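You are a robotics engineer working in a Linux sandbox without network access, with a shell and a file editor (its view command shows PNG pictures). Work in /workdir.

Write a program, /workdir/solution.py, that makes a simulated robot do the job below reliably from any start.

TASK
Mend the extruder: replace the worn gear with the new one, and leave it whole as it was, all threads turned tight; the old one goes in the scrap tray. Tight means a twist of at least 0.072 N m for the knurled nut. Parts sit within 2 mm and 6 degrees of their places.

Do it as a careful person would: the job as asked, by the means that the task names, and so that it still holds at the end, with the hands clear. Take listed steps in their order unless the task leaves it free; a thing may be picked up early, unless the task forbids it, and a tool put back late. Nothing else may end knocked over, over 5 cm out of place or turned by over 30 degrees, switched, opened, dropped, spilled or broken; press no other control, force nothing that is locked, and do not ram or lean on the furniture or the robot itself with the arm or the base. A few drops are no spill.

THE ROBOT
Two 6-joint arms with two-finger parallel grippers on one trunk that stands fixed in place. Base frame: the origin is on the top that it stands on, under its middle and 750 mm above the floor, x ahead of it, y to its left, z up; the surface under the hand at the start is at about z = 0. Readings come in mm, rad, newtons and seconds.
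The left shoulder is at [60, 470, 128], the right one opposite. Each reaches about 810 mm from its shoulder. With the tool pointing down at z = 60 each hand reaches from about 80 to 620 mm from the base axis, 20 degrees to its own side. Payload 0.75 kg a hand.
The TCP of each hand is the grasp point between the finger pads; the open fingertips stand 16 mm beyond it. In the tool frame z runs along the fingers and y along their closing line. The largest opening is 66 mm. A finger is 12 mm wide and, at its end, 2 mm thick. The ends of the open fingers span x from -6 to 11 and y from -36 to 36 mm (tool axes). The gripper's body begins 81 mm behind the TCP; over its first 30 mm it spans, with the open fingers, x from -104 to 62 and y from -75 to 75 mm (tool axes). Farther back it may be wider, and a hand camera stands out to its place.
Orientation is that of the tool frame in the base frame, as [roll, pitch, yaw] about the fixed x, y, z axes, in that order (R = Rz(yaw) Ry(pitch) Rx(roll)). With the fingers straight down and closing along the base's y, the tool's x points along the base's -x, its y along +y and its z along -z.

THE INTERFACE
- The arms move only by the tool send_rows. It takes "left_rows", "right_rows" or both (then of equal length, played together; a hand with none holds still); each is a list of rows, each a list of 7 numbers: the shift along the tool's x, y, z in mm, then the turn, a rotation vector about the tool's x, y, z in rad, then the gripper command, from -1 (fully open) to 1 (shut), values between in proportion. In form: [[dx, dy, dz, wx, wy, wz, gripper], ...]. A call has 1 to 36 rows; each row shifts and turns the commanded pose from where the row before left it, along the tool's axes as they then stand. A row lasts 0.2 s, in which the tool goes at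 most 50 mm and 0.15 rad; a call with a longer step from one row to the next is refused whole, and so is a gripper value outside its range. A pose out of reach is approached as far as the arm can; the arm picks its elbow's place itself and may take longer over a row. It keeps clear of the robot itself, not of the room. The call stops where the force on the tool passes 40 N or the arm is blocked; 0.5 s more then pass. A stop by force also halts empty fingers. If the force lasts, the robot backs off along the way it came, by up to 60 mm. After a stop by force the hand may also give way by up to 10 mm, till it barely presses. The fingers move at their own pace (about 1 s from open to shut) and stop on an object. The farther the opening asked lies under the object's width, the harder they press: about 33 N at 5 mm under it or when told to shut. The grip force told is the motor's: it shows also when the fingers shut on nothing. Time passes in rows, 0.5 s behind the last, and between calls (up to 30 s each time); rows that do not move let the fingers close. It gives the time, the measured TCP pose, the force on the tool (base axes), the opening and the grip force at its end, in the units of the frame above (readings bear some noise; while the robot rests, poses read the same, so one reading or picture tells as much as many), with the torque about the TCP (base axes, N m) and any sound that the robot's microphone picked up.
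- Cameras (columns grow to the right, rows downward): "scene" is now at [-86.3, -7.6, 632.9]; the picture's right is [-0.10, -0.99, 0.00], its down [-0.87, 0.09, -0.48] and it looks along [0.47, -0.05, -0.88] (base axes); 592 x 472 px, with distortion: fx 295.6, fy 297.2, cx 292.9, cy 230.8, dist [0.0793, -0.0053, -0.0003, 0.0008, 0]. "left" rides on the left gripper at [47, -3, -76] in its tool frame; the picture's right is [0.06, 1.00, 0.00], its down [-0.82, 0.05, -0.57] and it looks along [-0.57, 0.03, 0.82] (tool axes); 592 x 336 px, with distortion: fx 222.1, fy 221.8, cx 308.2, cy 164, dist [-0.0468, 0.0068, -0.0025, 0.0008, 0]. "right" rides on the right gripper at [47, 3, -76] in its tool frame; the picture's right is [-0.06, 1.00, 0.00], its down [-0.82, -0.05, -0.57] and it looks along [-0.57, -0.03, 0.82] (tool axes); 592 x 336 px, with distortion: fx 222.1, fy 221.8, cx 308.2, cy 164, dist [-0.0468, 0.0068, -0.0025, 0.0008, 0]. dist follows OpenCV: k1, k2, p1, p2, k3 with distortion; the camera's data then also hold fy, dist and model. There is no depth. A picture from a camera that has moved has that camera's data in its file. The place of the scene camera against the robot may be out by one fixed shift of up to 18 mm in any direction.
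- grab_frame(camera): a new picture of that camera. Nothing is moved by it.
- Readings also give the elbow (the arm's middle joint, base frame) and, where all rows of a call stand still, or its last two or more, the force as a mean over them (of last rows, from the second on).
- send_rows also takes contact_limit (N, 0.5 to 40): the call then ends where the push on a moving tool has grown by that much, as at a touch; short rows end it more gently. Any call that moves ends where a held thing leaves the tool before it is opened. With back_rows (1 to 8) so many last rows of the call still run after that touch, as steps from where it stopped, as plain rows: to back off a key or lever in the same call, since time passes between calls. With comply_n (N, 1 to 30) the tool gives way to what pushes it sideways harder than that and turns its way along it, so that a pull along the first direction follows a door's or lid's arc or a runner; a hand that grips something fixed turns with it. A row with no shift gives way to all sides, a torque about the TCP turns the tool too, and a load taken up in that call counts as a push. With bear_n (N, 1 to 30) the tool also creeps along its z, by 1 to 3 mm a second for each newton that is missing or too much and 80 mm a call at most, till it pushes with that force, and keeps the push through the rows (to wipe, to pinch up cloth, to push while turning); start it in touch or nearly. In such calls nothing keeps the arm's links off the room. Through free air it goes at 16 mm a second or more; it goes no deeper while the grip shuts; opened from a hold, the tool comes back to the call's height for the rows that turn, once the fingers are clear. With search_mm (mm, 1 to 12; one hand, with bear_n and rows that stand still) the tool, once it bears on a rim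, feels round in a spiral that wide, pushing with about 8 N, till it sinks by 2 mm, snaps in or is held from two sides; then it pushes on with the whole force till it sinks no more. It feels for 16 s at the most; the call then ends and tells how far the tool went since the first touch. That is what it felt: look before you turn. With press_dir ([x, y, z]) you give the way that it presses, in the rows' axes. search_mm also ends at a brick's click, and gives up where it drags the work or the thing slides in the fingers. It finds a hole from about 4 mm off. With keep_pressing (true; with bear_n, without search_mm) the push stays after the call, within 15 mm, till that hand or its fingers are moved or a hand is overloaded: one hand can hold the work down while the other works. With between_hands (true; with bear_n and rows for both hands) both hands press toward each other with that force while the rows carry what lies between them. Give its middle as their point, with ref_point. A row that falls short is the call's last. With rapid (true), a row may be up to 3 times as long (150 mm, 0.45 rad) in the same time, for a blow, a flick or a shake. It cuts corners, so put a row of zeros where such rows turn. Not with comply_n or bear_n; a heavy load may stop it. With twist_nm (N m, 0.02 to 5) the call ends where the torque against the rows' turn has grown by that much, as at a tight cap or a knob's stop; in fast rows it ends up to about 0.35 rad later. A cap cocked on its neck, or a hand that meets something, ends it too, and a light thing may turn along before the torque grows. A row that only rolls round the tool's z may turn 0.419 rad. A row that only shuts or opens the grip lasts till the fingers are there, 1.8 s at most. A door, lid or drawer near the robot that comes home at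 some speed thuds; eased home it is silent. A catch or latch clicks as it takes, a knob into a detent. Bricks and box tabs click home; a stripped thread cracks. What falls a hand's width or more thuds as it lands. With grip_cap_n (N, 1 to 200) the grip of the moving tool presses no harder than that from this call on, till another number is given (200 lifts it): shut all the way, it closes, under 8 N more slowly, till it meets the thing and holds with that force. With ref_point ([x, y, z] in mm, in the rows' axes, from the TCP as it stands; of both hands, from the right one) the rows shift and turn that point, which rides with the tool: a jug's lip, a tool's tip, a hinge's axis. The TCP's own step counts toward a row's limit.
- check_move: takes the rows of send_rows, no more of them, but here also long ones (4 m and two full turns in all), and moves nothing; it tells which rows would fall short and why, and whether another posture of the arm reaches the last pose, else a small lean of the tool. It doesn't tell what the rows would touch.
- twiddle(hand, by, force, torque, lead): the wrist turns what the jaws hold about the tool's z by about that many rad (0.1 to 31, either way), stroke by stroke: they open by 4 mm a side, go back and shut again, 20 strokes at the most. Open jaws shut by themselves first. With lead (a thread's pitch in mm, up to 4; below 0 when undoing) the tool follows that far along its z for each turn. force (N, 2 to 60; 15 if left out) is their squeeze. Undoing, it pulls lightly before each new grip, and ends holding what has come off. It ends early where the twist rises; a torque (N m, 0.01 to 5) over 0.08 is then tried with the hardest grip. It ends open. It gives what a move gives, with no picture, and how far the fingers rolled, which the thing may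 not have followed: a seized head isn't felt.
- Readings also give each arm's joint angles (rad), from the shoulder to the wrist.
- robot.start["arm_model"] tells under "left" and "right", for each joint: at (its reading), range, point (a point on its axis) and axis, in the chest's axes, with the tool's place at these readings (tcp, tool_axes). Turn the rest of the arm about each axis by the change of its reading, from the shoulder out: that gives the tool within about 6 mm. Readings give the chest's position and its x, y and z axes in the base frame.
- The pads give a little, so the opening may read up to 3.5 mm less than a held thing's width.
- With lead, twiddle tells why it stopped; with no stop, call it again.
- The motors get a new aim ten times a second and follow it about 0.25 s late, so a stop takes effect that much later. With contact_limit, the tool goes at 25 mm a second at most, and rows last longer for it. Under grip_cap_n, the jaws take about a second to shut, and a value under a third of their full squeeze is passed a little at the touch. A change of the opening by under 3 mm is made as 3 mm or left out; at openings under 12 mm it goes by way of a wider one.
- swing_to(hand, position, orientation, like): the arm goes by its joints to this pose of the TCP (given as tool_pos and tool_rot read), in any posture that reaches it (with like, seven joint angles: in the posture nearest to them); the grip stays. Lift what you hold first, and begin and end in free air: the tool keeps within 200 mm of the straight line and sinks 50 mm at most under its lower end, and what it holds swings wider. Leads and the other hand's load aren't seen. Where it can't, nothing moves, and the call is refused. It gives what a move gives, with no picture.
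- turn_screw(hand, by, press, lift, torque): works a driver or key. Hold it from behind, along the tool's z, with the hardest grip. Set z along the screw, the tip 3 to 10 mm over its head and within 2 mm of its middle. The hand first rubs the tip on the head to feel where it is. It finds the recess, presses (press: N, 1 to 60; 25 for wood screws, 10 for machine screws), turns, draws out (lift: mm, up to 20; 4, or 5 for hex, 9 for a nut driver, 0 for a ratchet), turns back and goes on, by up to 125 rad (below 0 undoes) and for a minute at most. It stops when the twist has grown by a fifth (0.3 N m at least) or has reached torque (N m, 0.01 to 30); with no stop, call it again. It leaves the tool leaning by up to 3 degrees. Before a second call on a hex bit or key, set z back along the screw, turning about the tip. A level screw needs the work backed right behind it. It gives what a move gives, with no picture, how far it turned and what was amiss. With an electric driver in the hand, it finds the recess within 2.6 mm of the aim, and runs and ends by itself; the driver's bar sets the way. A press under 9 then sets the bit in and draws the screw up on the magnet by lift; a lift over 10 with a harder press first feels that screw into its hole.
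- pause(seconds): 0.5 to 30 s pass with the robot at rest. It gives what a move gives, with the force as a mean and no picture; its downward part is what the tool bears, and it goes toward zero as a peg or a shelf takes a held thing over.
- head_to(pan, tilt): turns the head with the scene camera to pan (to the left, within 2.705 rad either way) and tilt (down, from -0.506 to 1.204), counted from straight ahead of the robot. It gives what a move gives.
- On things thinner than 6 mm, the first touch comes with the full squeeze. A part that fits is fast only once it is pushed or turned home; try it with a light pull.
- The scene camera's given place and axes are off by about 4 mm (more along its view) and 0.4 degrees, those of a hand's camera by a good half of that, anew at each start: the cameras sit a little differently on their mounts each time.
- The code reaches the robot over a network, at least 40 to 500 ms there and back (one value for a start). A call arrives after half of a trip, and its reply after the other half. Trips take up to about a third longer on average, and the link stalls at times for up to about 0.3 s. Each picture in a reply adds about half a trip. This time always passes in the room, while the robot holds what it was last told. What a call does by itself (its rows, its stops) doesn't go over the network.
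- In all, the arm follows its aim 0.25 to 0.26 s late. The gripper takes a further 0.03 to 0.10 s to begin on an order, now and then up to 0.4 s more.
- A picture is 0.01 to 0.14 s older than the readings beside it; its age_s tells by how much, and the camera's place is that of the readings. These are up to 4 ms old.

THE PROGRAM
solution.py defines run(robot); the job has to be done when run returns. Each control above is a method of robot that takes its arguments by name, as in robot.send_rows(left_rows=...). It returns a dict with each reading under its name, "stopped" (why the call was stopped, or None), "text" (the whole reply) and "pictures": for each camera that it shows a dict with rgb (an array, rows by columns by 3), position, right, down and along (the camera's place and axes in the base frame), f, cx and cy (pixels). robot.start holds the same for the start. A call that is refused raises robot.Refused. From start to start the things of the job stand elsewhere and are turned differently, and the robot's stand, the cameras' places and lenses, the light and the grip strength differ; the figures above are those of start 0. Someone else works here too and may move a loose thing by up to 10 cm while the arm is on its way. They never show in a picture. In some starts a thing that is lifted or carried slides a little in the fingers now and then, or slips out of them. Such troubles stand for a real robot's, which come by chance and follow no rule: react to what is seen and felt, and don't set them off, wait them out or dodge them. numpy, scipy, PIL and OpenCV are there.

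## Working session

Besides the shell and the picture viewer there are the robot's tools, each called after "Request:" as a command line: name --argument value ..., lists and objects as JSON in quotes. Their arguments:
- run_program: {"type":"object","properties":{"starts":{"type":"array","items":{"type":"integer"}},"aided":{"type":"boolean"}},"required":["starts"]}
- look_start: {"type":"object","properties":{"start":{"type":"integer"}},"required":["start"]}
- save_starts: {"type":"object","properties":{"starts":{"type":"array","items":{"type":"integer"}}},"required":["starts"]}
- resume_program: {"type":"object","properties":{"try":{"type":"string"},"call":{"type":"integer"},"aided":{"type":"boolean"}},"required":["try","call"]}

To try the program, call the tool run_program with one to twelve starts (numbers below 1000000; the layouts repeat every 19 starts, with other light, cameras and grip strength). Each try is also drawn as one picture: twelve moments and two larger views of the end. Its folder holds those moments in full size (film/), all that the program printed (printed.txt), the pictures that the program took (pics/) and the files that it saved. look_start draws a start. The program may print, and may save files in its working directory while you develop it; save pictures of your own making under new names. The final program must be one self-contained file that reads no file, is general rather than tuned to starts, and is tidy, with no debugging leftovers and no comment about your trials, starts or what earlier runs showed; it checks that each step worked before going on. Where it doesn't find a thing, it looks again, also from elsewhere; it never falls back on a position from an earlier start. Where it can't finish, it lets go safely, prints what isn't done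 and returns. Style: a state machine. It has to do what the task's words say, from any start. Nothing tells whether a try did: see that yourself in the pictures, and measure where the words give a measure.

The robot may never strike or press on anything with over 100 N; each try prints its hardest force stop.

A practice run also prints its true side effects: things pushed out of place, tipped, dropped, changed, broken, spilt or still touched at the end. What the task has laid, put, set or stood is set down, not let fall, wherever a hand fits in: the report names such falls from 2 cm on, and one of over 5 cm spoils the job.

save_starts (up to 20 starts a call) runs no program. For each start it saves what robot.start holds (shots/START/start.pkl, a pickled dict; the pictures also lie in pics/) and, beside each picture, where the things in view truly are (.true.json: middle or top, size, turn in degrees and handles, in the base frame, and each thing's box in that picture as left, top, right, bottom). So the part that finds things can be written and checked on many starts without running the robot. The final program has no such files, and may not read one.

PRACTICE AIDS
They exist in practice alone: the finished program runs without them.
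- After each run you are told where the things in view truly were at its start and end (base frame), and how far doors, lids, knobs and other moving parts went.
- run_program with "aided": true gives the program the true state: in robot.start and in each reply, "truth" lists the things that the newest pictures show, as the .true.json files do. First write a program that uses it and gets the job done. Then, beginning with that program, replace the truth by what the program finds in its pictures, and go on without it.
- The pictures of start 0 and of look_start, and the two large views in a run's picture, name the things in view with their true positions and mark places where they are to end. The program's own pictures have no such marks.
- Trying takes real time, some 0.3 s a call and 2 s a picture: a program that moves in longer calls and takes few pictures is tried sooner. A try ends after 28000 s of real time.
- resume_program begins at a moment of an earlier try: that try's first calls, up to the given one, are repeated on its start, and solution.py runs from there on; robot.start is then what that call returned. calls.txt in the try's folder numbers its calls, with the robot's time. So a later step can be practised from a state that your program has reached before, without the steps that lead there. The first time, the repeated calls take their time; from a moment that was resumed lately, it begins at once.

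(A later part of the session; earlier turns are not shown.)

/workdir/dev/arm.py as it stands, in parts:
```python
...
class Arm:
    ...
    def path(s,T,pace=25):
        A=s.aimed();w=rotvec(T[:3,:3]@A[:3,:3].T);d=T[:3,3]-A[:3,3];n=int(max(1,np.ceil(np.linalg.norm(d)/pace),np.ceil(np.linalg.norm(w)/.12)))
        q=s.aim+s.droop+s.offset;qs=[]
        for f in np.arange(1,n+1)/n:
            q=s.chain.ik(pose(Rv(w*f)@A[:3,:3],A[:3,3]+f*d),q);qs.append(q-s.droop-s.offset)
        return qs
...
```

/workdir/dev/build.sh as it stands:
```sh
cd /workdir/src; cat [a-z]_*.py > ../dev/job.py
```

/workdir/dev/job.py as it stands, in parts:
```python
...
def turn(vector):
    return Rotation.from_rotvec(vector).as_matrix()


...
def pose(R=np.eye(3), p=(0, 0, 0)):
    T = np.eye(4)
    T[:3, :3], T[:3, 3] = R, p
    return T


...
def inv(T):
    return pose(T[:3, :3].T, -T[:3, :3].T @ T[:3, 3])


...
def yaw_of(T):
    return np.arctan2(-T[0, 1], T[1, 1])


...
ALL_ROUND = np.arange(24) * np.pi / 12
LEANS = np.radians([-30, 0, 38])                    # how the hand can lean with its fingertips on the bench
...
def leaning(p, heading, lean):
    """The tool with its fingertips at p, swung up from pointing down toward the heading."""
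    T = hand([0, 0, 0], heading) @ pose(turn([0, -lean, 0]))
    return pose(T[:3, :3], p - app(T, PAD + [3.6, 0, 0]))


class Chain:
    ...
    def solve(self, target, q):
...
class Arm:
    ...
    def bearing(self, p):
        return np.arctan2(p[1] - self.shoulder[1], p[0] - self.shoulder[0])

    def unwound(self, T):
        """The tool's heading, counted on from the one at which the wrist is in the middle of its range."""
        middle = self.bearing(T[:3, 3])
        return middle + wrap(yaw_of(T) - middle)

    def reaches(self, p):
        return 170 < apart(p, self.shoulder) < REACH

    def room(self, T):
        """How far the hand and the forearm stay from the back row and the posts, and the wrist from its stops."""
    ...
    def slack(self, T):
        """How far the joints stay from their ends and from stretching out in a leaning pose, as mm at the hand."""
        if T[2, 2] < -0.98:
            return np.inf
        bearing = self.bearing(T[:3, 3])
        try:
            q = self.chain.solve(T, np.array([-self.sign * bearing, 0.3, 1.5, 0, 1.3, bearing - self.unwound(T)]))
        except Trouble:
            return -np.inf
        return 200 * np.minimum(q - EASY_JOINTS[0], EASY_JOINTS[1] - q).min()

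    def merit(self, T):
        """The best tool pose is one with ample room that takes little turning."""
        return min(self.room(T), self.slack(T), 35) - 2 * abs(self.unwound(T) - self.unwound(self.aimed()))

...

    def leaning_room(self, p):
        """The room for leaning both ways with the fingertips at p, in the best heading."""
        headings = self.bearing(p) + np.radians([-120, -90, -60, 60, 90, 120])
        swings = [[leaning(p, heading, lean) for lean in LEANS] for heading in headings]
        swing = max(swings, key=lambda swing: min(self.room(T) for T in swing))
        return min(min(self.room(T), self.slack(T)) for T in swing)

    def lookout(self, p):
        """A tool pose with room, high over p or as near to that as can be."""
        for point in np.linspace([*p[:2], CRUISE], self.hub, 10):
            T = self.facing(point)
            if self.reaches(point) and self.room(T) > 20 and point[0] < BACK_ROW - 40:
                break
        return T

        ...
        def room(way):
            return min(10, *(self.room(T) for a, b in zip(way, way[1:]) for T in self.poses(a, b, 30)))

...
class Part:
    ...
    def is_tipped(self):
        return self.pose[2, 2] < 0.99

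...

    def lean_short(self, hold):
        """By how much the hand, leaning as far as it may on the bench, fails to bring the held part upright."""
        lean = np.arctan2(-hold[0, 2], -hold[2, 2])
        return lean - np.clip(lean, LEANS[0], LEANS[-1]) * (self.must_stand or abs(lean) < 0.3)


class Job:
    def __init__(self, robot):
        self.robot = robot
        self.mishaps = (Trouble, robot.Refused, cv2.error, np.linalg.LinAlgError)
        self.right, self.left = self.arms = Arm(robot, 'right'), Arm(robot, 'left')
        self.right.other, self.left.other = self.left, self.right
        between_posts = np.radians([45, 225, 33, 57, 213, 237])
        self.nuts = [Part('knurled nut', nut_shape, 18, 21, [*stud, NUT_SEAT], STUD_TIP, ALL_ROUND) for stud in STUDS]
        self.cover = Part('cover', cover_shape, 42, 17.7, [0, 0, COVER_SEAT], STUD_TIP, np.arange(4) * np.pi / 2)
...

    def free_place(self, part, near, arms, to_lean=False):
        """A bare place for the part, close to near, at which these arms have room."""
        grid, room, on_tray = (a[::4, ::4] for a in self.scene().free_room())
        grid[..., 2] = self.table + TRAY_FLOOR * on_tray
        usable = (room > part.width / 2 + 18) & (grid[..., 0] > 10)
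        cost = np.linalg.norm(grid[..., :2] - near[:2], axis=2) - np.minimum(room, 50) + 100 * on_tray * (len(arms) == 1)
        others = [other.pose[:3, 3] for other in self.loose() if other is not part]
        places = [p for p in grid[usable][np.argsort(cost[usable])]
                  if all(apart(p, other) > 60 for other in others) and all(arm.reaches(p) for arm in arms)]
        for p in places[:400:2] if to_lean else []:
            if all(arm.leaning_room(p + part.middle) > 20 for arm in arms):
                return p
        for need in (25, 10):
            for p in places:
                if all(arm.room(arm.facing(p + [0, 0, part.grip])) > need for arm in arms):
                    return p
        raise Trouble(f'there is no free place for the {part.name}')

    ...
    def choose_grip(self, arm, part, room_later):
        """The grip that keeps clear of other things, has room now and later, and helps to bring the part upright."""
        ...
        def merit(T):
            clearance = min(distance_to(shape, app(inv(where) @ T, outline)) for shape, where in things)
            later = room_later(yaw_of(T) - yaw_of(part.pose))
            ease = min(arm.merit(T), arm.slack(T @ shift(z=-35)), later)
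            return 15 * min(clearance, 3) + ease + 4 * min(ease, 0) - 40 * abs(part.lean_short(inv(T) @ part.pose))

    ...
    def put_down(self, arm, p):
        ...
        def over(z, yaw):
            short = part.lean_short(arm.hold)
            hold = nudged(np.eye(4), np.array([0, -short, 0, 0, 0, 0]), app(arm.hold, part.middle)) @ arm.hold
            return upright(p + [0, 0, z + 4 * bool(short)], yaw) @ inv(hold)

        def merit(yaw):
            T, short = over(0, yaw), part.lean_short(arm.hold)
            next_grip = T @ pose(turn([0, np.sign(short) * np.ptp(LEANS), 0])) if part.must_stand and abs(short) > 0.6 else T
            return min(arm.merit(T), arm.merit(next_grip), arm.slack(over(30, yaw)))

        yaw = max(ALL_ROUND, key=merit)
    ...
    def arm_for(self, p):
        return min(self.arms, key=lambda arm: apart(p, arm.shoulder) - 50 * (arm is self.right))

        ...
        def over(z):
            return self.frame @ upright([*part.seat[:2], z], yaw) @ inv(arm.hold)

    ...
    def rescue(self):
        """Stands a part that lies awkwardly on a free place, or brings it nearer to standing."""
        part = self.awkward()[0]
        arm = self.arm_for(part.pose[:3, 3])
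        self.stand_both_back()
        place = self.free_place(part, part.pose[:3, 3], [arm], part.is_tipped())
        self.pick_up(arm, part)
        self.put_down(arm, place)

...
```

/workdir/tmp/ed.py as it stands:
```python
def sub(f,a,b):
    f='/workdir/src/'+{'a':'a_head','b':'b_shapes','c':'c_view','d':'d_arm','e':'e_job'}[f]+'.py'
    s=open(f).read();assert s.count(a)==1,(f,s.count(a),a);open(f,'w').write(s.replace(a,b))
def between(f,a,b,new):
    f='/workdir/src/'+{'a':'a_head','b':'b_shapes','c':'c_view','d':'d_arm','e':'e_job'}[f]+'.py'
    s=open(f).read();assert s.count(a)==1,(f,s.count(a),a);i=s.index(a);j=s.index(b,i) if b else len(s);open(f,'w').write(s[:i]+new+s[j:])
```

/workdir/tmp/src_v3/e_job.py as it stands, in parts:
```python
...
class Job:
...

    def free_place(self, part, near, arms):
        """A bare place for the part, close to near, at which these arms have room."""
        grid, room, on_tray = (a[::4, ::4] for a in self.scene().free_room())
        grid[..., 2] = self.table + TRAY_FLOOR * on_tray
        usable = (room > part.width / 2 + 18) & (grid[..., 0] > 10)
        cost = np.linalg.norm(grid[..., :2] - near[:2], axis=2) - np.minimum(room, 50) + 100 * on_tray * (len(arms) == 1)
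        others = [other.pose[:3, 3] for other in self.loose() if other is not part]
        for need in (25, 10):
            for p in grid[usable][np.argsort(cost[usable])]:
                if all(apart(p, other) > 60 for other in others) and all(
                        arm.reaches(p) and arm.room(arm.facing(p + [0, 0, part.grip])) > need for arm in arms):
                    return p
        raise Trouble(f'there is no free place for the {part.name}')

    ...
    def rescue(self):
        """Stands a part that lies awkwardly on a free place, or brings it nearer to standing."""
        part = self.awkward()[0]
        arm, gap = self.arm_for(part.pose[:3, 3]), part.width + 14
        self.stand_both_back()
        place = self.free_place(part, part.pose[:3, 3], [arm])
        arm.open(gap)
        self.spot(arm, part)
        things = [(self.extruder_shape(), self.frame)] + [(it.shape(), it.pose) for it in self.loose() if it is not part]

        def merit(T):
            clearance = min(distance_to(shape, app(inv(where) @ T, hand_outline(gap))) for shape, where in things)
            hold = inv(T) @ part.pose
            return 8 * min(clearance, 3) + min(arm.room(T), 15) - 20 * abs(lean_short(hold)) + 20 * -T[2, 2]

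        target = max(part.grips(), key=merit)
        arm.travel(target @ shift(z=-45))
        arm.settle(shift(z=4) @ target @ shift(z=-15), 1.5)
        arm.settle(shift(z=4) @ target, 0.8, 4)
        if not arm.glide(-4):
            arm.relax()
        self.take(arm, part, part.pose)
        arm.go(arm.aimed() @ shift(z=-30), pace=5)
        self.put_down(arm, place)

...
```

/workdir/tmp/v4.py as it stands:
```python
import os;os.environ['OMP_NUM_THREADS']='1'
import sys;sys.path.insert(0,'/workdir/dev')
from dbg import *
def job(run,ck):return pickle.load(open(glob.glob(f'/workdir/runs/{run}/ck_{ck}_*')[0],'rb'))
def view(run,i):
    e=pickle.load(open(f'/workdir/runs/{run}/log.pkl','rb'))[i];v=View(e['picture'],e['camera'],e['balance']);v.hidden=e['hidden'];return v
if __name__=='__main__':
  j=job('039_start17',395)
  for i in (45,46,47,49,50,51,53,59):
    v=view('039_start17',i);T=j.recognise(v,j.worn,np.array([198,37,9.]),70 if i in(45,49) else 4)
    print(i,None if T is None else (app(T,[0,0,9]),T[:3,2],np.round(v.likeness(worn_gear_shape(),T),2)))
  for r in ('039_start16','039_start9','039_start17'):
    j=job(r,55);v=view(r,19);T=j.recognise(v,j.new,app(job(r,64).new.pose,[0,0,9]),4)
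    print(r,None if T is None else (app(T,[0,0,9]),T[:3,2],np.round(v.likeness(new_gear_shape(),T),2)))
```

```bash
cd /workdir/tmp; python - <<'E'
from ed import *
between('d',"    def leaning_room(self","    def lookout(self","")
sub('e',"def free_place(self, part, near, arms, to_lean=False):","def free_place(self, part, near, arms):")
sub('e',"""        for p in places[:400:2] if to_lean else []:
            if all(arm.leaning_room(p + part.middle) > 20 for arm in arms):
                return p
""","")
sub('e',"place = self.free_place(part, part.pose[:3, 3], [arm], part.is_tipped())","place = self.free_place(part, part.pose[:3, 3], [arm])")
between('e',"    def lean_short(self, hold):","class Job:",'''    def lean_short(self, hold):
        """How far from upright the held part is left when it is put down; the hand leans where that helps."""
        lean = np.arctan2(-hold[0, 2], -hold[2, 2])
        helps = abs(lean) < 0.3 or self.must_stand and abs(abs(lean) - np.pi / 2) > 0.3
        return lean - helps * np.clip(lean, LEANS[0], LEANS[-1])


''')
sub('e',"""            next_grip = T @ pose(turn([0, np.sign(short) * np.ptp(LEANS), 0])) if part.must_stand and abs(short) > 0.6 else T
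            return min(arm.merit(T), arm.merit(next_grip), arm.slack(over(30, yaw)))
""","""            next_grip = leaning(p + part.middle, yaw_of(T), LEANS[0 if short > 0 else -1])
            return min(arm.merit(T), arm.slack(over(30, yaw)), arm.merit(next_grip) if abs(short) > 0.7 else np.inf)
""")
E
cd ..; sh dev/build.sh; cd tmp; python - <<'E'
from v4 import *
import time
j=job('039_start17',403);j.failed_grips=[]
for p in j.parts:p.must_stand=p is not j.worn
for arm in j.arms:
  for lean in LEANS[::2]:
    print(arm.side,lean)
    for x in range(210,40,-40):print(x,' '.join('%4d'%max(-99,*[min(arm.room(T),arm.slack(T)) for T in [leaning(np.array([x,y,9.]),h,lean) for h in ALL_ROUND]]) if arm.reaches([x,y]) else '   .' for y in range(350,-351,-50)))
arm=j.left;p=np.array([150,200,9.])
for h in ALL_ROUND[::2]:
    T=leaning(p,h,LEANS[2]);b=arm.bearing(T[:3,3]);print(round(np.degrees(h)),arm.chain.solve(T,np.array([-b,.3,1.5,0,1.3,b-arm.unwound(T)])),b-arm.unwound(T))
E
```

```text
right -0.5235987755982988
210    .    .    .    .    .    .   32   38   51   51   33   15   -1    8    1
170    .    .    .    .    .    .   27   27   48   51   40    5   -9   19    .
130    .    .    .    .    .    .   48   56   48   52   37  -12  -42   -1    .
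90    .    .    .    .    .    .   32   18   33   34   30    3  -12    3    .
50    .    .    .    .    .    .    3  -21    4   26   43   35   25   31    .
right 0.6632251157578453
210    .    .    .    .    .    .   21   32   47   49   36    3   -2    1    2
170    .    .    .    .    .    .   26   26   26   25   24  -11  -25    4    .
130    .    .    .    .    .    .   58   51   55   50   14  -29  -58  -14    .
90    .    .    .    .    .    .   24   13   29   36   23  -12  -28   -3    .
50    .    .    .    .    .    .   -5  -26    0   34   43   20   10   23    .
left -0.5235987755982988
210   46   63   63   80   73   51   48   39   14    .    .    .    .    .    .
170    .   76  103   89   66   51   48   25   -7    .    .    .    .    .    .
130    .   85  102   92   67   52   48   39   30    .    .    .    .    .    .
90    .   79  110   88   70   63   32   18   32    .    .    .    .    .    .
50    .   77  109   95   49   11   -4  -21    3    .    .    .    .    .    .
left 0.6632251157578453
210   36   56   72   94   77   55   44   32   21    .    .    .    .    .    .
170    .   48   68   84   75   45   26   26   26    .    .    .    .    .    .
130    .   27   58   84   67   65   64   51   58    .    .    .    .    .    .
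90    .   18   59   78   95   59   29   12   24    .    .    .    .    .    .
50    .   17   54   81   82   39    0  -26   -5    .    .    .    .    .    .
0 [ 1.71  0.12  2.39 -0.85  0.94  2.33] -1.261441065920426
30 [ 1.63  0.26  2.16 -0.58  1.19 -3.78] -1.7853791758692124
60 [ 1.5   0.37  1.97 -0.36  1.39 -3.56] -2.305725261744719
90 [ 1.35  0.44  1.85 -0.14  1.5  -3.31] -2.823390855946335
120 [1.19 0.44 1.84 0.09 1.52 3.25] 2.9432473173412963
150 [1.03 0.39 1.93 0.31 1.42 3.51] 2.425996565660908
180 [0.89 0.29 2.11 0.53 1.25 3.73] 1.9063829336002858
210 [ 0.8   0.15  2.33  0.78  1.01 -2.37] 1.383313300856973
240 [ 0.81 -0.01  2.57  1.12  0.72 -2.21] 0.8565768310900412
270 [ 1.01 -0.15  2.75  1.68  0.34 -2.14] 0.3269700436087568
300 [ 1.4  -0.17  2.77 -1.94  0.23  2.23] -0.20387024369168394
330 [ 1.67 -0.04  2.62 -1.21  0.64  2.18] -0.7339320212130174
```

```bash
cd /workdir/tmp; python - <<'E'
from ed import *
sub('d',"""        try:
            q = self.chain.solve(T, np.array([-self.sign * bearing, 0.3, 1.5, 0, 1.3, bearing - self.unwound(T)]))
""","""        waist, wrist = -self.sign * np.array([bearing, bearing - self.unwound(T)])
        try:
            q = self.chain.solve(T, np.array([waist, 0.3, 1.5, 0, 1.3, wrist]))
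""")
E
cd ..; sh dev/build.sh; cd tmp; python - <<'E'
from v4 import *
j=job('039_start17',403);j.failed_grips=[]
for p in j.parts:p.must_stand=p is not j.worn
for pos in ([200,36],[100,-100],[150,200],[150,0]):
  out=[]
  for a in (0,45,90,135,180,225,270,315):
    R=turn([0,0,np.radians(a)])@turn([0,np.pi/2,0]);j.new.pose=pose(R,np.array([*pos,9])-R@[0,0,9]);j.worn.pose=None;j.cover.pose=None
    arm=j.arm_for(pos);T=j.choose_grip(arm,j.new,lambda y:np.inf);h=inv(T)@j.new.pose;s=j.new.lean_short(h)
    out.append((a,round(arm.room(T)),float(np.round(arm.slack(T))),round(float(s),2)))
  print(pos,arm.side,out)
E
```

```text
[200, 36] left [(0, 43, inf, -1.57), (45, 39, inf, -1.57), (90, 35, inf, -1.57), (135, 39, inf, 1.57), (180, 16, 101.0, 0.38), (225, 37, 67.0, 0.38), (270, 25, 31.0, 0.38), (315, 39, inf, -1.57)]
[100, -100] right [(0, 25, 94.0, -0.38), (45, 25, 99.0, 0.38), (90, 16, inf, 1.57), (135, 15, inf, -1.57), (180, 25, inf, -1.57), (225, 4, 15.0, -0.38), (270, 16, inf, -1.57), (315, 0, 47.0, -0.38)]
[150, 200] left [(0, 31, 50.0, -0.38), (45, 41, 70.0, -0.38), (90, 85, inf, -1.57), (135, 70, inf, -1.57), (180, 105, 83.0, -0.38), (225, 68, 139.0, 0.38), (270, 75, 125.0, 0.38), (315, 37, 129.0, 0.38)]
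[150, 0] right [(0, 31, 61.0, -0.38), (45, 37, 19.0, 0.38), (90, 28, inf, 1.57), (135, 38, inf, -1.57), (180, 45, inf, -1.57), (225, 38, inf, -1.57), (270, 28, inf, -1.57), (315, 37, 68.0, 0.38)]
```

```bash
cd /workdir/tmp; python - <<'E'
from ed import *
sub('e',"ease + 4 * min(ease, 0) - 40","ease + 8 * min(ease - 10, 0) - 40")
E
cd ..; sh dev/build.sh; python -c "
import sys;sys.path.insert(0,'dev');import job"; rm -rf tmp/src_v3; cp -r src tmp/src_v3
```

```text
(no output)
```

Request:
run_program --starts '[40,41,42,43,44,45,46,47,48,49]' --aided true

```text
start 40: the program ran to its end; ended at 1558 s after 919 calls; force stops 0; side effects: none; picture: runs/040_start40/film.png
truly, at the start (base frame, mm): extruder middle [178.0, -190.0, 46.0], turned -140.0 degrees; extruder cover middle [178.0, -190.0, 77.0], turned -140.0 degrees; new gear middle [188.0, 47.0, 13.0], turned -83.0 degrees; knurled nut middle [180.0, -168.0, 89.0], turned -140.0 degrees; knurled nut middle [177.0, -211.0, 89.0], turned -140.0 degrees; scrap top [207.0, 167.0, 4.0], turned -89.0 degrees; leaflet middle [376.0, -215.0, 169.0], turned -90.0 degrees; soldering iron middle [325.0, -440.0, 39.0], turned -90.0 degrees; cell charger test button middle [330.0, 440.0, 25.0], slid to -0.0 (shut 0.0, open 3.0); cell charger middle [400.0, 440.0, 17.0], turned -90.0 degrees; bench power supply volts dial middle [399.0, 272.0, 75.0], turned to 0.0 degrees (shut 0.0, open 180.0); soldering iron cord middle [306.0, -378.0, 6.0]; iron rest middle [300.0, -440.0, 24.0], turned -90.0 degrees; bench power supply power switch middle [403.0, 290.0, 28.0], turned to -7.0 degrees (shut -7.0, open 7.0); tip cleaner middle [440.0, -550.0, 20.0], turned -90.0 degrees; rough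 bracket middle [220.0, 520.0, 21.0], turned -90.0 degrees
truly, at the end (base frame, mm): extruder middle [179.0, -193.0, 46.0], turned -147.0 degrees; extruder cover middle [179.0, -193.0, 77.0], turned -147.0 degrees; knurled nut middle [183.0, -172.0, 89.0], turned 165.0 degrees; knurled nut middle [174.0, -215.0, 89.0], turned 53.0 degrees; worn gear middle [209.0, 167.0, 13.0], turned 176.0 degrees; scrap top [207.0, 167.0, 4.0], turned -89.0 degrees; battery cell middle [220.0, 325.0, 9.0], turned 0.0 degrees; battery cell middle [210.0, 290.0, 9.0], turned 0.0 degrees; pasted board middle [225.0, 400.0, 6.0], turned -86.0 degrees; soldering iron middle [325.0, -440.0, 39.0], turned -90.0 degrees; test fan middle [319.0, 240.0, 42.0], turned to 0.0 degrees (shut 0.0, open 360.0); soldering iron cord middle [306.0, -378.0, 6.0]; leaflet middle [376.0, -215.0, 169.0], turned -90.0 degrees; iron rest middle [300.0, -440.0, 24.0], turned -90.0 degrees; cell charger test button middle [330.0, 440.0, 25.0], slid to -0.0 (shut 0.0, open 3.0); bench power supply volts dial middle [399.0, 272.0, 75.0], turned to 0.0 degrees (shut 0.0, open 180.0)
truly, parts that move: cell charger test button slides from 0 (shut) to 3 (open) mm: -0 at the start, -0 to -0 on the way, -0 at the end; bench power supply volts dial turns from 0 (shut) to 180 (open) degrees: 0 at the start, 0 to 0 on the way, 0 at the end; bench power supply power switch turns from -7 (shut) to 7 (open) degrees: -7 at the start, -7 to -7 on the way, -7 at the end; bench power supply output button slides from 0 (shut) to 3 (open) mm: -0 at the start, -0 to -0 on the way, -0 at the end; test fan turns from 0 (shut) to 360 (open) degrees: 0 at the start, 0 to 0 on the way, 0 at the end; insert press knob slides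 from 0 (shut) to 75 (open) mm: -0 at the start, -0 to -0 on the way, -0 at the end

start 41: the program ran to its end; ended at 1512 s after 824 calls; force stops 0; side effects: none; picture: runs/040_start41/film.png
truly, at the start (base frame, mm): extruder middle [251.0, -205.0, 46.0], turned -88.0 degrees; extruder cover middle [251.0, -205.0, 77.0], turned -88.0 degrees; new gear middle [210.0, 122.0, 13.0], turned -82.0 degrees; knurled nut middle [235.0, -190.0, 89.0], turned -88.0 degrees; knurled nut middle [267.0, -220.0, 89.0], turned -88.0 degrees; worn gear middle [251.0, -205.0, 63.0], turned -88.0 degrees; scrap top [206.0, 264.0, 4.0], turned -73.0 degrees; leaflet middle [376.0, -115.0, 169.0], turned -90.0 degrees; insert press knob middle [416.0, 130.0, 230.0], slid to -0.0 (shut 0.0, open 75.0); soldering iron middle [325.0, -340.0, 39.0], turned -90.0 degrees; soldering station power switch middle [457.0, -322.0, 68.0], turned to -7.0 degrees (shut -7.0, open 7.0); spares tray middle [218.0, 68.0, 5.0], turned -82.0 degrees; iron rest middle [300.0, -340.0, 24.0], turned -90.0 degrees; soldering iron cord middle [306.0, -278.0, 6.0]; tip cleaner middle [440.0, -450.0, 20.0], turned -90.0 degrees; scrap tray middle [206.0, 264.0, 10.0], turned -73.0 degrees
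truly, at the end (base frame, mm): extruder middle [253.0, -206.0, 46.0], turned -88.0 degrees; extruder cover middle [253.0, -206.0, 77.0], turned -88.0 degrees; new gear middle [191.0, 100.0, 13.0], turned -85.0 degrees; knurled nut middle [177.0, -97.0, 9.0], turned -150.0 degrees; knurled nut middle [128.0, -234.0, 7.0], turned -50.0 degrees; scrap top [206.0, 264.0, 4.0], turned -73.0 degrees; battery cell middle [210.0, 390.0, 9.0], turned 0.0 degrees; test fan middle [319.0, 340.0, 42.0], turned to 0.0 degrees (shut 0.0, open 360.0); soldering iron middle [325.0, -340.0, 39.0], turned -90.0 degrees; scrap tray middle [206.0, 264.0, 10.0], turned -73.0 degrees; battery cell middle [220.0, 425.0, 9.0], turned 0.0 degrees; iron rest middle [300.0, -340.0, 24.0], turned -90.0 degrees; soldering iron cord middle [306.0, -278.0, 6.0]; bench power supply volts dial middle [399.0, 372.0, 75.0], turned to 0.0 degrees (shut 0.0, open 180.0); bench power supply output button middle [405.0, 298.0, 85.0], slid to -0.0 (shut 0.0, open 3.0); pasted board middle [225.0, 500.0, 6.0], turned -86.0 degrees
truly, parts that move: insert press knob slides from 0 (shut) to 75 (open) mm: -0 at the start, -0 to -0 on the way, -0 at the end; soldering station power switch turns from -7 (shut) to 7 (open) degrees: -7 at the start, -7 to -7 on the way, -7 at the end; test fan turns from 0 (shut) to 360 (open) degrees: 0 at the start, 0 to 0 on the way, 0 at the end; bench power supply volts dial turns from 0 (shut) to 180 (open) degrees: 0 at the start, 0 to 0 on the way, 0 at the end; bench power supply output button slides from 0 (shut) to 3 (open) mm: -0 at the start, -0 to -0 on the way, -0 at the end; bench power supply power switch turns from -7 (shut) to 7 (open) degrees: -7 at the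 start, -7 to -7 on the way, -7 at the end; fume extractor power switch turns from -7 (shut) to 7 (open) degrees: -7 at the start, -7 to -7 on the way, -7 at the end

start 42: the program ran to its end; ended at 3283 s after 2089 calls; force stops 0; side effects: none; picture: runs/040_start42/film.png
truly, at the start (base frame, mm): extruder middle [48.0, -234.0, 46.0], turned -87.0 degrees; extruder cover middle [48.0, -234.0, 77.0], turned -87.0 degrees; new gear middle [201.0, 40.0, 13.0], turned -103.0 degrees; knurled nut middle [32.0, -219.0, 89.0], turned -87.0 degrees; knurled nut middle [65.0, -248.0, 89.0], turned -87.0 degrees; scrap top [233.0, 211.0, 4.0], turned -88.0 degrees; leaflet middle [376.0, -215.0, 169.0], turned -90.0 degrees; soldering iron middle [325.0, -440.0, 39.0], turned -90.0 degrees; cell charger test button middle [330.0, 440.0, 25.0], slid to -0.0 (shut 0.0, open 3.0); cell charger middle [400.0, 440.0, 17.0], turned -90.0 degrees; soldering iron cord middle [306.0, -378.0, 6.0]; bench power supply volts dial middle [399.0, 272.0, 75.0], turned to 0.0 degrees (shut 0.0, open 180.0); iron rest middle [300.0, -440.0, 24.0], turned -90.0 degrees; reflow hot plate start button middle [252.0, 575.0, 28.0], slid to -0.0 (shut 0.0, open 3.0); bench power supply power switch middle [403.0, 290.0, 28.0], turned to -7.0 degrees (shut -7.0, open 7.0); rough bracket middle [220.0, 520.0, 21.0], turned -90.0 degrees
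truly, at the end (base frame, mm): extruder middle [44.0, -234.0, 46.0], turned -152.0 degrees; extruder cover middle [208.0, -211.0, 5.0], turned -28.0 degrees; new gear middle [201.0, 40.0, 13.0], turned -103.0 degrees; knurled nut middle [151.0, -150.0, 7.0], turned 115.0 degrees; knurled nut middle [160.0, -299.0, 7.0], turned 48.0 degrees; worn gear middle [33.0, -225.0, 63.0], turned -73.0 degrees; scrap top [233.0, 211.0, 4.0], turned -88.0 degrees; battery cell middle [220.0, 325.0, 9.0], turned 0.0 degrees; battery cell middle [210.0, 290.0, 9.0], turned 0.0 degrees; pasted board middle [225.0, 400.0, 6.0], turned -86.0 degrees; soldering iron middle [325.0, -440.0, 39.0], turned -90.0 degrees; leaflet middle [376.0, -215.0, 169.0], turned -90.0 degrees; soldering iron cord middle [306.0, -378.0, 6.0]; test fan middle [319.0, 240.0, 42.0], turned to 0.0 degrees (shut 0.0, open 360.0); scrap tray middle [233.0, 211.0, 10.0], turned -88.0 degrees; iron rest middle [300.0, -440.0, 24.0], turned -90.0 degrees
truly, parts that move: cell charger test button slides from 0 (shut) to 3 (open) mm: -0 at the start, -0 to -0 on the way, -0 at the end; bench power supply volts dial turns from 0 (shut) to 180 (open) degrees: 0 at the start, 0 to 0 on the way, 0 at the end; reflow hot plate start button slides from 0 (shut) to 3 (open) mm: -0 at the start, -0 to -0 on the way, -0 at the end; bench power supply power switch turns from -7 (shut) to 7 (open) degrees: -7 at the start, -7 to -7 on the way, -7 at the end; test fan turns from 0 (shut) to 360 (open) degrees: 0 at the start, 0 to 0 on the way, 0 at the end; bench power supply output button slides from 0 (shut) to 3 (open) mm: -0 at the start, -0 to -0 on the way, -0 at the end; insert press knob slides from 0 (shut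) to 75 (open) mm: -0 at the start, -0 to -0 on the way, -0 at the end

start 43: the program ran to its end; ended at 2393 s after 1630 calls; force stops 3, the hardest at 51 N; side effects: none; picture: runs/040_start43/film.png
truly, at the start (base frame, mm): extruder middle [210.0, -201.0, 46.0], turned -134.0 degrees; extruder cover middle [210.0, -201.0, 77.0], turned -134.0 degrees; new gear middle [227.0, 23.0, 13.0], turned -97.0 degrees; knurled nut middle [210.0, -179.0, 89.0], turned -134.0 degrees; knurled nut middle [211.0, -223.0, 89.0], turned -134.0 degrees; scrap top [232.0, 138.0, 4.0], turned -90.0 degrees; soldering station power switch middle [457.0, -422.0, 68.0], turned to -7.0 degrees (shut -7.0, open 7.0); soldering iron middle [325.0, -440.0, 39.0], turned -90.0 degrees; cell charger test button middle [330.0, 440.0, 25.0], slid to -0.0 (shut 0.0, open 3.0); cell charger middle [400.0, 440.0, 17.0], turned -90.0 degrees; iron rest middle [300.0, -440.0, 24.0], turned -90.0 degrees; tip cleaner middle [440.0, -550.0, 20.0], turned -90.0 degrees; bench power supply volts dial middle [399.0, 272.0, 75.0], turned to 0.0 degrees (shut 0.0, open 180.0); soldering iron cord middle [306.0, -378.0, 6.0]; reflow hot plate start button middle [252.0, 575.0, 28.0], slid to -0.0 (shut 0.0, open 3.0); bench power supply power switch middle [403.0, 290.0, 28.0], turned to -7.0 degrees (shut -7.0, open 7.0)
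truly, at the end (base frame, mm): extruder middle [212.0, -199.0, 46.0], turned -135.0 degrees; extruder cover middle [98.0, -264.0, 5.0], turned -61.0 degrees; new gear middle [162.0, -177.0, 9.0], turned -43.0 degrees; knurled nut middle [100.0, -137.0, 7.0], turned -155.0 degrees; knurled nut middle [84.0, -201.0, 7.0], turned -127.0 degrees; worn gear middle [230.0, 137.0, 13.0], turned 124.0 degrees; scrap top [232.0, 138.0, 4.0], turned -90.0 degrees; soldering iron middle [325.0, -440.0, 39.0], turned -90.0 degrees; battery cell middle [220.0, 325.0, 9.0], turned 0.0 degrees; battery cell middle [210.0, 290.0, 9.0], turned 0.0 degrees; soldering iron cord middle [306.0, -378.0, 6.0]; pasted board middle [225.0, 400.0, 6.0], turned -86.0 degrees; iron rest middle [300.0, -440.0, 24.0], turned -90.0 degrees; leaflet middle [376.0, -215.0, 169.0], turned -90.0 degrees; test fan middle [319.0, 240.0, 42.0], turned to 0.0 degrees (shut 0.0, open 360.0); cell charger test button middle [330.0, 440.0, 25.0], slid to -0.0 (shut 0.0, open 3.0)
truly, parts that move: soldering station power switch turns from -7 (shut) to 7 (open) degrees: -7 at the start, -7 to -7 on the way, -7 at the end; cell charger test button slides from 0 (shut) to 3 (open) mm: -0 at the start, -0 to -0 on the way, -0 at the end; bench power supply volts dial turns from 0 (shut) to 180 (open) degrees: 0 at the start, 0 to 0 on the way, 0 at the end; reflow hot plate start button slides from 0 (shut) to 3 (open) mm: -0 at the start, -0 to -0 on the way, -0 at the end; bench power supply power switch turns from -7 (shut) to 7 (open) degrees: -7 at the start, -7 to -7 on the way, -7 at the end; test fan turns from 0 (shut) to 360 (open) degrees: 0 at the start, 0 to 0 on the way, 0 at the end; bench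 power supply output button slides from 0 (shut) to 3 (open) mm: -0 at the start, -0 to -0 on the way, -0 at the end; insert press knob slides from 0 (shut) to 75 (open) mm: -0 at the start, -0 to -0 on the way, -0 at the end

start 44: the program ran to its end; ended at 435 s after 293 calls; force stops 12, the hardest at 62 N; side effects: ex nut1 is still touched; picture: runs/040_start44/film.png
truly, at the start (base frame, mm): extruder middle [95.0, -159.0, 46.0], turned -140.0 degrees; extruder cover middle [95.0, -159.0, 77.0], turned -140.0 degrees; new gear middle [234.0, 55.0, 13.0], turned -95.0 degrees; knurled nut middle [97.0, -137.0, 89.0], turned -140.0 degrees; knurled nut middle [93.0, -181.0, 89.0], turned -140.0 degrees; scrap top [181.0, 197.0, 4.0], turned -109.0 degrees; cell charger test button middle [330.0, 440.0, 25.0], slid to -0.0 (shut 0.0, open 3.0); cell charger middle [400.0, 440.0, 17.0], turned -90.0 degrees; bench power supply volts dial middle [399.0, 272.0, 75.0], turned to 0.0 degrees (shut 0.0, open 180.0); leaflet middle [376.0, -215.0, 169.0], turned -90.0 degrees; bench power supply power switch middle [403.0, 290.0, 28.0], turned to -7.0 degrees (shut -7.0, open 7.0); rough bracket middle [220.0, 520.0, 21.0], turned -90.0 degrees; pasted board middle [225.0, 400.0, 6.0], turned -86.0 degrees; test fan middle [319.0, 240.0, 42.0], turned to 0.0 degrees (shut 0.0, open 360.0); soldering iron middle [325.0, -440.0, 39.0], turned -90.0 degrees; bench power supply output button middle [405.0, 198.0, 85.0], slid to -0.0 (shut 0.0, open 3.0)
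truly, at the end (base frame, mm): extruder middle [100.0, -155.0, 46.0], turned -139.0 degrees; extruder cover middle [100.0, -155.0, 77.0], turned -139.0 degrees; new gear middle [234.0, 55.0, 13.0], turned -95.0 degrees; knurled nut middle [102.0, -133.0, 89.0], turned -140.0 degrees; knurled nut middle [204.0, -232.0, 23.0], turned -155.0 degrees; scrap top [181.0, 197.0, 4.0], turned -109.0 degrees; soldering iron cord middle [306.0, -378.0, 6.0]; battery cell middle [220.0, 325.0, 9.0], turned 0.0 degrees; battery cell middle [210.0, 290.0, 9.0], turned 0.0 degrees; leaflet middle [376.0, -215.0, 169.0], turned -90.0 degrees; pasted board middle [225.0, 400.0, 6.0], turned -86.0 degrees; soldering iron middle [325.0, -440.0, 39.0], turned -90.0 degrees; spares tray middle [229.0, 0.0, 5.0], turned -95.0 degrees; test fan middle [319.0, 240.0, 42.0], turned to 0.0 degrees (shut 0.0, open 360.0); iron rest middle [300.0, -440.0, 24.0], turned -90.0 degrees; scrap tray middle [181.0, 197.0, 10.0], turned -109.0 degrees
truly, parts that move: cell charger test button slides from 0 (shut) to 3 (open) mm: -0 at the start, -0 to -0 on the way, -0 at the end; bench power supply volts dial turns from 0 (shut) to 180 (open) degrees: 0 at the start, 0 to 0 on the way, 0 at the end; bench power supply power switch turns from -7 (shut) to 7 (open) degrees: -7 at the start, -7 to -7 on the way, -7 at the end; test fan turns from 0 (shut) to 360 (open) degrees: 0 at the start, 0 to 0 on the way, 0 at the end; bench power supply output button slides from 0 (shut) to 3 (open) mm: -0 at the start, -0 to -0 on the way, -0 at the end; insert press knob slides from 0 (shut) to 75 (open) mm: -0 at the start, -0 to -0 on the way, -0 at the end; fume extractor power switch turns from -7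 (shut) to 7 (open) degrees: -7 at the start, -7 to -7 on the way, -7 at the end

start 45: the program ran to its end; ended at 2733 s after 1974 calls; force stops 0; side effects: none; picture: runs/040_start45/film.png
truly, at the start (base frame, mm): extruder middle [146.0, -182.0, 46.0], turned -36.0 degrees; extruder cover middle [146.0, -182.0, 77.0], turned -36.0 degrees; new gear middle [210.0, 41.0, 13.0], turned -102.0 degrees; knurled nut middle [124.0, -185.0, 89.0], turned -36.0 degrees; knurled nut middle [168.0, -178.0, 89.0], turned -36.0 degrees; scrap top [223.0, 176.0, 4.0], turned -85.0 degrees; cell charger test button middle [330.0, 440.0, 25.0], slid to -0.0 (shut 0.0, open 3.0); cell charger middle [400.0, 440.0, 17.0], turned -90.0 degrees; bench power supply volts dial middle [399.0, 272.0, 75.0], turned to 0.0 degrees (shut 0.0, open 180.0); bench power supply power switch middle [403.0, 290.0, 28.0], turned to -7.0 degrees (shut -7.0, open 7.0); rough bracket middle [220.0, 520.0, 21.0], turned -90.0 degrees; pasted board middle [225.0, 400.0, 6.0], turned -86.0 degrees; leaflet middle [376.0, -215.0, 169.0], turned -90.0 degrees; test fan middle [319.0, 240.0, 42.0], turned to 0.0 degrees (shut 0.0, open 360.0); bench power supply output button middle [405.0, 198.0, 85.0], slid to -0.0 (shut 0.0, open 3.0); battery cell middle [220.0, 325.0, 9.0], turned 0.0 degrees
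truly, at the end (base frame, mm): extruder middle [146.0, -182.0, 46.0], turned 27.0 degrees; extruder cover middle [177.0, -306.0, 5.0], turned -77.0 degrees; new gear middle [280.0, -30.0, 9.0], turned -5.0 degrees; knurled nut middle [26.0, -138.0, 7.0], turned -53.0 degrees; knurled nut middle [58.0, -274.0, 7.0], turned 9.0 degrees; worn gear middle [226.0, 175.0, 13.0], turned -87.0 degrees; scrap top [224.0, 176.0, 4.0], turned -84.0 degrees; soldering iron middle [325.0, -440.0, 39.0], turned -90.0 degrees; battery cell middle [220.0, 325.0, 9.0], turned 0.0 degrees; battery cell middle [210.0, 290.0, 9.0], turned 0.0 degrees; soldering iron cord middle [306.0, -378.0, 6.0]; leaflet middle [376.0, -214.0, 169.0], turned -91.0 degrees; pasted board middle [225.0, 400.0, 6.0], turned -86.0 degrees; test fan middle [319.0, 240.0, 42.0], turned to 0.0 degrees (shut 0.0, open 360.0); iron rest middle [300.0, -440.0, 24.0], turned -90.0 degrees; scrap tray middle [224.0, 176.0, 10.0], turned -84.0 degrees
truly, parts that move: cell charger test button slides from 0 (shut) to 3 (open) mm: -0 at the start, -0 to -0 on the way, -0 at the end; bench power supply volts dial turns from 0 (shut) to 180 (open) degrees: 0 at the start, 0 to 0 on the way, 0 at the end; bench power supply power switch turns from -7 (shut) to 7 (open) degrees: -7 at the start, -7 to -7 on the way, -7 at the end; test fan turns from 0 (shut) to 360 (open) degrees: 0 at the start, 0 to 0 on the way, 0 at the end; bench power supply output button slides from 0 (shut) to 3 (open) mm: -0 at the start, -0 to -0 on the way, -0 at the end; insert press knob slides from 0 (shut) to 75 (open) mm: -0 at the start, -0 to -0 on the way, -0 at the end; fume extractor power switch turns from -7 (shut) to 7 (open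) degrees: -7 at the start, -7 to -7 on the way, -7 at the end

start 46: the program ran to its end; ended at 1630 s after 1067 calls; force stops 0; side effects: none; picture: runs/040_start46/film.png
truly, at the start (base frame, mm): extruder middle [197.0, -157.0, 46.0], turned -124.0 degrees; extruder cover middle [197.0, -157.0, 77.0], turned -124.0 degrees; new gear middle [228.0, 132.0, 13.0], turned -85.0 degrees; knurled nut middle [193.0, -135.0, 89.0], turned -124.0 degrees; knurled nut middle [201.0, -178.0, 89.0], turned -124.0 degrees; scrap top [199.0, 257.0, 4.0], turned -59.0 degrees; insert press knob middle [416.0, 130.0, 230.0], slid to -0.0 (shut 0.0, open 75.0); leaflet middle [376.0, -115.0, 169.0], turned -90.0 degrees; spares tray middle [233.0, 77.0, 5.0], turned -85.0 degrees; soldering station power switch middle [457.0, -322.0, 68.0], turned to -7.0 degrees (shut -7.0, open 7.0); soldering iron middle [325.0, -340.0, 39.0], turned -90.0 degrees; iron rest middle [300.0, -340.0, 24.0], turned -90.0 degrees; soldering iron cord middle [306.0, -278.0, 6.0]; tip cleaner middle [440.0, -450.0, 20.0], turned -90.0 degrees; bench power supply output button middle [405.0, 298.0, 85.0], slid to -0.0 (shut 0.0, open 3.0); scrap tray middle [199.0, 257.0, 10.0], turned -59.0 degrees
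truly, at the end (base frame, mm): extruder middle [196.0, -162.0, 46.0], turned -131.0 degrees; extruder cover middle [196.0, -162.0, 77.0], turned 49.0 degrees; knurled nut middle [195.0, -140.0, 89.0], turned 4.0 degrees; knurled nut middle [197.0, -183.0, 89.0], turned 134.0 degrees; worn gear middle [199.0, 257.0, 13.0], turned -37.0 degrees; scrap top [199.0, 257.0, 4.0], turned -59.0 degrees; soldering iron middle [325.0, -340.0, 39.0], turned -90.0 degrees; battery cell middle [210.0, 390.0, 9.0], turned 0.0 degrees; test fan middle [319.0, 340.0, 42.0], turned to 0.0 degrees (shut 0.0, open 360.0); battery cell middle [220.0, 425.0, 9.0], turned 0.0 degrees; scrap tray middle [199.0, 257.0, 10.0], turned -59.0 degrees; iron rest middle [300.0, -340.0, 24.0], turned -90.0 degrees; soldering iron cord middle [306.0, -278.0, 6.0]; bench power supply volts dial middle [399.0, 372.0, 75.0], turned to 0.0 degrees (shut 0.0, open 180.0); bench power supply output button middle [405.0, 298.0, 85.0], slid to -0.0 (shut 0.0, open 3.0); pasted board middle [225.0, 500.0, 6.0], turned -86.0 degrees
truly, parts that move: insert press knob slides from 0 (shut) to 75 (open) mm: -0 at the start, -0 to -0 on the way, -0 at the end; soldering station power switch turns from -7 (shut) to 7 (open) degrees: -7 at the start, -7 to -7 on the way, -7 at the end; bench power supply output button slides from 0 (shut) to 3 (open) mm: -0 at the start, -0 to -0 on the way, -0 at the end; test fan turns from 0 (shut) to 360 (open) degrees: 0 at the start, 0 to 0 on the way, 0 at the end; bench power supply volts dial turns from 0 (shut) to 180 (open) degrees: 0 at the start, 0 to 0 on the way, 0 at the end; bench power supply power switch turns from -7 (shut) to 7 (open) degrees: -7 at the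 start, -7 to -7 on the way, -7 at the end; fume extractor power switch turns from -7 (shut) to 7 (open) degrees: -7 at the start, -7 to -7 on the way, -7 at the end

start 47: the program ran to its end; ended at 1851 s after 1110 calls; force stops 0; side effects: none; picture: runs/040_start47/film.png
truly, at the start (base frame, mm): extruder middle [83.0, -139.0, 46.0], turned -95.0 degrees; extruder cover middle [83.0, -139.0, 77.0], turned -95.0 degrees; new gear middle [202.0, 48.0, 13.0], turned -92.0 degrees; knurled nut middle [69.0, -123.0, 89.0], turned -95.0 degrees; knurled nut middle [97.0, -156.0, 89.0], turned -95.0 degrees; scrap top [221.0, 174.0, 4.0], turned -69.0 degrees; leaflet middle [376.0, -215.0, 169.0], turned -90.0 degrees; cell charger test button middle [330.0, 440.0, 25.0], slid to -0.0 (shut 0.0, open 3.0); cell charger middle [400.0, 440.0, 17.0], turned -90.0 degrees; soldering iron middle [325.0, -440.0, 39.0], turned -90.0 degrees; bench power supply volts dial middle [399.0, 272.0, 75.0], turned to 0.0 degrees (shut 0.0, open 180.0); soldering iron cord middle [306.0, -378.0, 6.0]; iron rest middle [300.0, -440.0, 24.0], turned -90.0 degrees; reflow hot plate start button middle [252.0, 575.0, 28.0], slid to -0.0 (shut 0.0, open 3.0); bench power supply power switch middle [403.0, 290.0, 28.0], turned to -7.0 degrees (shut -7.0, open 7.0); rough bracket middle [220.0, 520.0, 21.0], turned -90.0 degrees
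truly, at the end (base frame, mm): extruder middle [79.0, -140.0, 46.0], turned -113.0 degrees; extruder cover middle [80.0, -140.0, 77.0], turned -112.0 degrees; knurled nut middle [71.0, -120.0, 89.0], turned 34.0 degrees; knurled nut middle [88.0, -161.0, 89.0], turned -66.0 degrees; worn gear middle [222.0, 174.0, 13.0], turned -137.0 degrees; scrap top [221.0, 174.0, 4.0], turned -69.0 degrees; battery cell middle [220.0, 325.0, 9.0], turned 0.0 degrees; battery cell middle [210.0, 290.0, 9.0], turned 0.0 degrees; pasted board middle [225.0, 400.0, 6.0], turned -86.0 degrees; soldering iron middle [325.0, -440.0, 39.0], turned -90.0 degrees; leaflet middle [376.0, -215.0, 169.0], turned -90.0 degrees; soldering iron cord middle [306.0, -378.0, 6.0]; test fan middle [319.0, 240.0, 42.0], turned to 0.0 degrees (shut 0.0, open 360.0); iron rest middle [300.0, -440.0, 24.0], turned -90.0 degrees; cell charger test button middle [330.0, 440.0, 25.0], slid to -0.0 (shut 0.0, open 3.0); bench power supply volts dial middle [399.0, 272.0, 75.0], turned to 0.0 degrees (shut 0.0, open 180.0)
truly, parts that move: cell charger test button slides from 0 (shut) to 3 (open) mm: -0 at the start, -0 to -0 on the way, -0 at the end; bench power supply volts dial turns from 0 (shut) to 180 (open) degrees: 0 at the start, 0 to 0 on the way, 0 at the end; reflow hot plate start button slides from 0 (shut) to 3 (open) mm: -0 at the start, -0 to -0 on the way, -0 at the end; bench power supply power switch turns from -7 (shut) to 7 (open) degrees: -7 at the start, -7 to -7 on the way, -7 at the end; test fan turns from 0 (shut) to 360 (open) degrees: 0 at the start, 0 to 0 on the way, 0 at the end; bench power supply output button slides from 0 (shut) to 3 (open) mm: -0 at the start,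 -0 to -0 on the way, -0 at the end; insert press knob slides from 0 (shut) to 75 (open) mm: -0 at the start, -0 to -0 on the way, -0 at the end

start 48: the program ran to its end; ended at 1560 s after 1162 calls; force stops 0; side effects: ex nut0 on the floor; picture: runs/040_start48/film.png
truly, at the start (base frame, mm): extruder middle [201.0, -214.0, 46.0], turned -81.0 degrees; extruder cover middle [201.0, -214.0, 77.0], turned -81.0 degrees; new gear middle [211.0, 63.0, 13.0], turned -79.0 degrees; knurled nut middle [183.0, -201.0, 89.0], turned -81.0 degrees; knurled nut middle [219.0, -227.0, 89.0], turned -81.0 degrees; scrap top [210.0, 229.0, 4.0], turned -98.0 degrees; soldering iron middle [325.0, -390.0, 39.0], turned -90.0 degrees; bench power supply volts dial middle [399.0, 322.0, 75.0], turned to 0.0 degrees (shut 0.0, open 180.0); cell charger test button middle [330.0, 490.0, 25.0], slid to -0.0 (shut 0.0, open 3.0); cell charger middle [400.0, 490.0, 17.0], turned -90.0 degrees; soldering station power switch middle [458.0, -372.0, 68.0], turned to -7.0 degrees (shut -7.0, open 7.0); iron rest middle [300.0, -390.0, 24.0], turned -90.0 degrees; bench power supply power switch middle [403.0, 340.0, 28.0], turned to -7.0 degrees (shut -7.0, open 7.0); soldering iron cord middle [306.0, -328.0, 6.0]; bench power supply output button middle [405.0, 248.0, 85.0], slid to -0.0 (shut 0.0, open 3.0); tip cleaner middle [440.0, -500.0, 20.0], turned -90.0 degrees
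truly, at the end (base frame, mm): extruder middle [200.0, -215.0, 46.0], turned -79.0 degrees; extruder cover middle [200.0, -215.0, 77.0], turned -79.0 degrees; new gear middle [211.0, 63.0, 13.0], turned -79.0 degrees; knurled nut middle [82.0, -173.0, 7.0], turned -78.0 degrees; scrap top [210.0, 229.0, 4.0], turned -98.0 degrees; battery cell middle [210.0, 340.0, 9.0], turned 0.0 degrees; soldering iron middle [325.0, -390.0, 39.0], turned -90.0 degrees; battery cell middle [220.0, 375.0, 9.0], turned 0.0 degrees; test fan middle [319.0, 290.0, 42.0], turned to 0.0 degrees (shut 0.0, open 360.0); soldering iron cord middle [306.0, -328.0, 6.0]; iron rest middle [300.0, -390.0, 24.0], turned -90.0 degrees; pasted board middle [225.0, 450.0, 6.0], turned -86.0 degrees; scrap tray middle [210.0, 229.0, 10.0], turned -98.0 degrees; bench power supply volts dial middle [399.0, 322.0, 75.0], turned to 0.0 degrees (shut 0.0, open 180.0); leaflet middle [376.0, -165.0, 169.0], turned -90.0 degrees; bench power supply output button middle [405.0, 248.0, 85.0], slid to -0.0 (shut 0.0, open 3.0)
truly, parts that move: bench power supply volts dial turns from 0 (shut) to 180 (open) degrees: 0 at the start, 0 to 0 on the way, 0 at the end; cell charger test button slides from 0 (shut) to 3 (open) mm: -0 at the start, -0 to -0 on the way, -0 at the end; soldering station power switch turns from -7 (shut) to 7 (open) degrees: -7 at the start, -7 to -7 on the way, -7 at the end; bench power supply power switch turns from -7 (shut) to 7 (open) degrees: -7 at the start, -7 to -7 on the way, -7 at the end; bench power supply output button slides from 0 (shut) to 3 (open) mm: -0 at the start, -0 to -0 on the way, -0 at the end; test fan turns from 0 (shut) to 360 (open) degrees: 0 at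 the start, 0 to 0 on the way, 0 at the end; reflow hot plate start button slides from 0 (shut) to 3 (open) mm: -0 at the start, -0 to -0 on the way, -0 at the end; insert press knob slides from 0 (shut) to 75 (open) mm: -0 at the start, -0 to -0 on the way, -0 at the end

start 49: the program ran to its end; ended at 3211 s after 1843 calls; force stops 0; side effects: none; picture: runs/040_start49/film.png
truly, at the start (base frame, mm): extruder middle [149.0, -182.0, 46.0], turned -64.0 degrees; extruder cover middle [149.0, -182.0, 77.0], turned -64.0 degrees; new gear middle [221.0, 47.0, 13.0], turned -88.0 degrees; knurled nut middle [128.0, -175.0, 89.0], turned -64.0 degrees; knurled nut middle [170.0, -189.0, 89.0], turned -64.0 degrees; scrap top [187.0, 200.0, 4.0], turned -100.0 degrees; leaflet middle [376.0, -215.0, 169.0], turned -90.0 degrees; soldering iron middle [325.0, -440.0, 39.0], turned -90.0 degrees; cell charger test button middle [330.0, 440.0, 25.0], slid to -0.0 (shut 0.0, open 3.0); cell charger middle [400.0, 440.0, 17.0], turned -90.0 degrees; bench power supply volts dial middle [399.0, 272.0, 75.0], turned to 0.0 degrees (shut 0.0, open 180.0); soldering iron cord middle [306.0, -378.0, 6.0]; iron rest middle [300.0, -440.0, 24.0], turned -90.0 degrees; reflow hot plate start button middle [252.0, 575.0, 28.0], slid to -0.0 (shut 0.0, open 3.0); bench power supply power switch middle [403.0, 290.0, 28.0], turned to -7.0 degrees (shut -7.0, open 7.0); rough bracket middle [220.0, 520.0, 21.0], turned -90.0 degrees
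truly, at the end (base frame, mm): extruder middle [150.0, -176.0, 46.0], turned -134.0 degrees; extruder cover middle [150.0, -176.0, 78.0], turned -133.0 degrees; new gear middle [221.0, 47.0, 13.0], turned -88.0 degrees; knurled nut middle [168.0, -314.0, 7.0], turned 162.0 degrees; knurled nut middle [43.0, -248.0, 7.0], turned -29.0 degrees; worn gear middle [150.0, -176.0, 63.0], turned -134.0 degrees; scrap top [187.0, 200.0, 4.0], turned -100.0 degrees; battery cell middle [220.0, 325.0, 9.0], turned 0.0 degrees; battery cell middle [210.0, 290.0, 9.0], turned 0.0 degrees; pasted board middle [225.0, 400.0, 6.0], turned -86.0 degrees; leaflet middle [376.0, -215.0, 169.0], turned -90.0 degrees; soldering iron middle [325.0, -440.0, 39.0], turned -90.0 degrees; test fan middle [319.0, 240.0, 42.0], turned to 0.0 degrees (shut 0.0, open 360.0); soldering iron cord middle [306.0, -378.0, 6.0]; scrap tray middle [187.0, 200.0, 10.0], turned -100.0 degrees; cell charger test button middle [330.0, 440.0, 25.0], slid to -0.0 (shut 0.0, open 3.0)
truly, parts that move: cell charger test button slides from 0 (shut) to 3 (open) mm: -0 at the start, -0 to -0 on the way, -0 at the end; bench power supply volts dial turns from 0 (shut) to 180 (open) degrees: 0 at the start, 0 to 0 on the way, 0 at the end; reflow hot plate start button slides from 0 (shut) to 3 (open) mm: -0 at the start, -0 to -0 on the way, -0 at the end; bench power supply power switch turns from -7 (shut) to 7 (open) degrees: -7 at the start, -7 to -7 on the way, -7 at the end; test fan turns from 0 (shut) to 360 (open) degrees: 0 at the start, 0 to 0 on the way, 0 at the end; bench power supply output button slides from 0 (shut) to 3 (open) mm: -0 at the start, -0 to -0 on the way, -0 at the end; insert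 press knob slides from 0 (shut) to 75 (open) mm: -0 at the start, -0 to -0 on the way, -0 at the end
```

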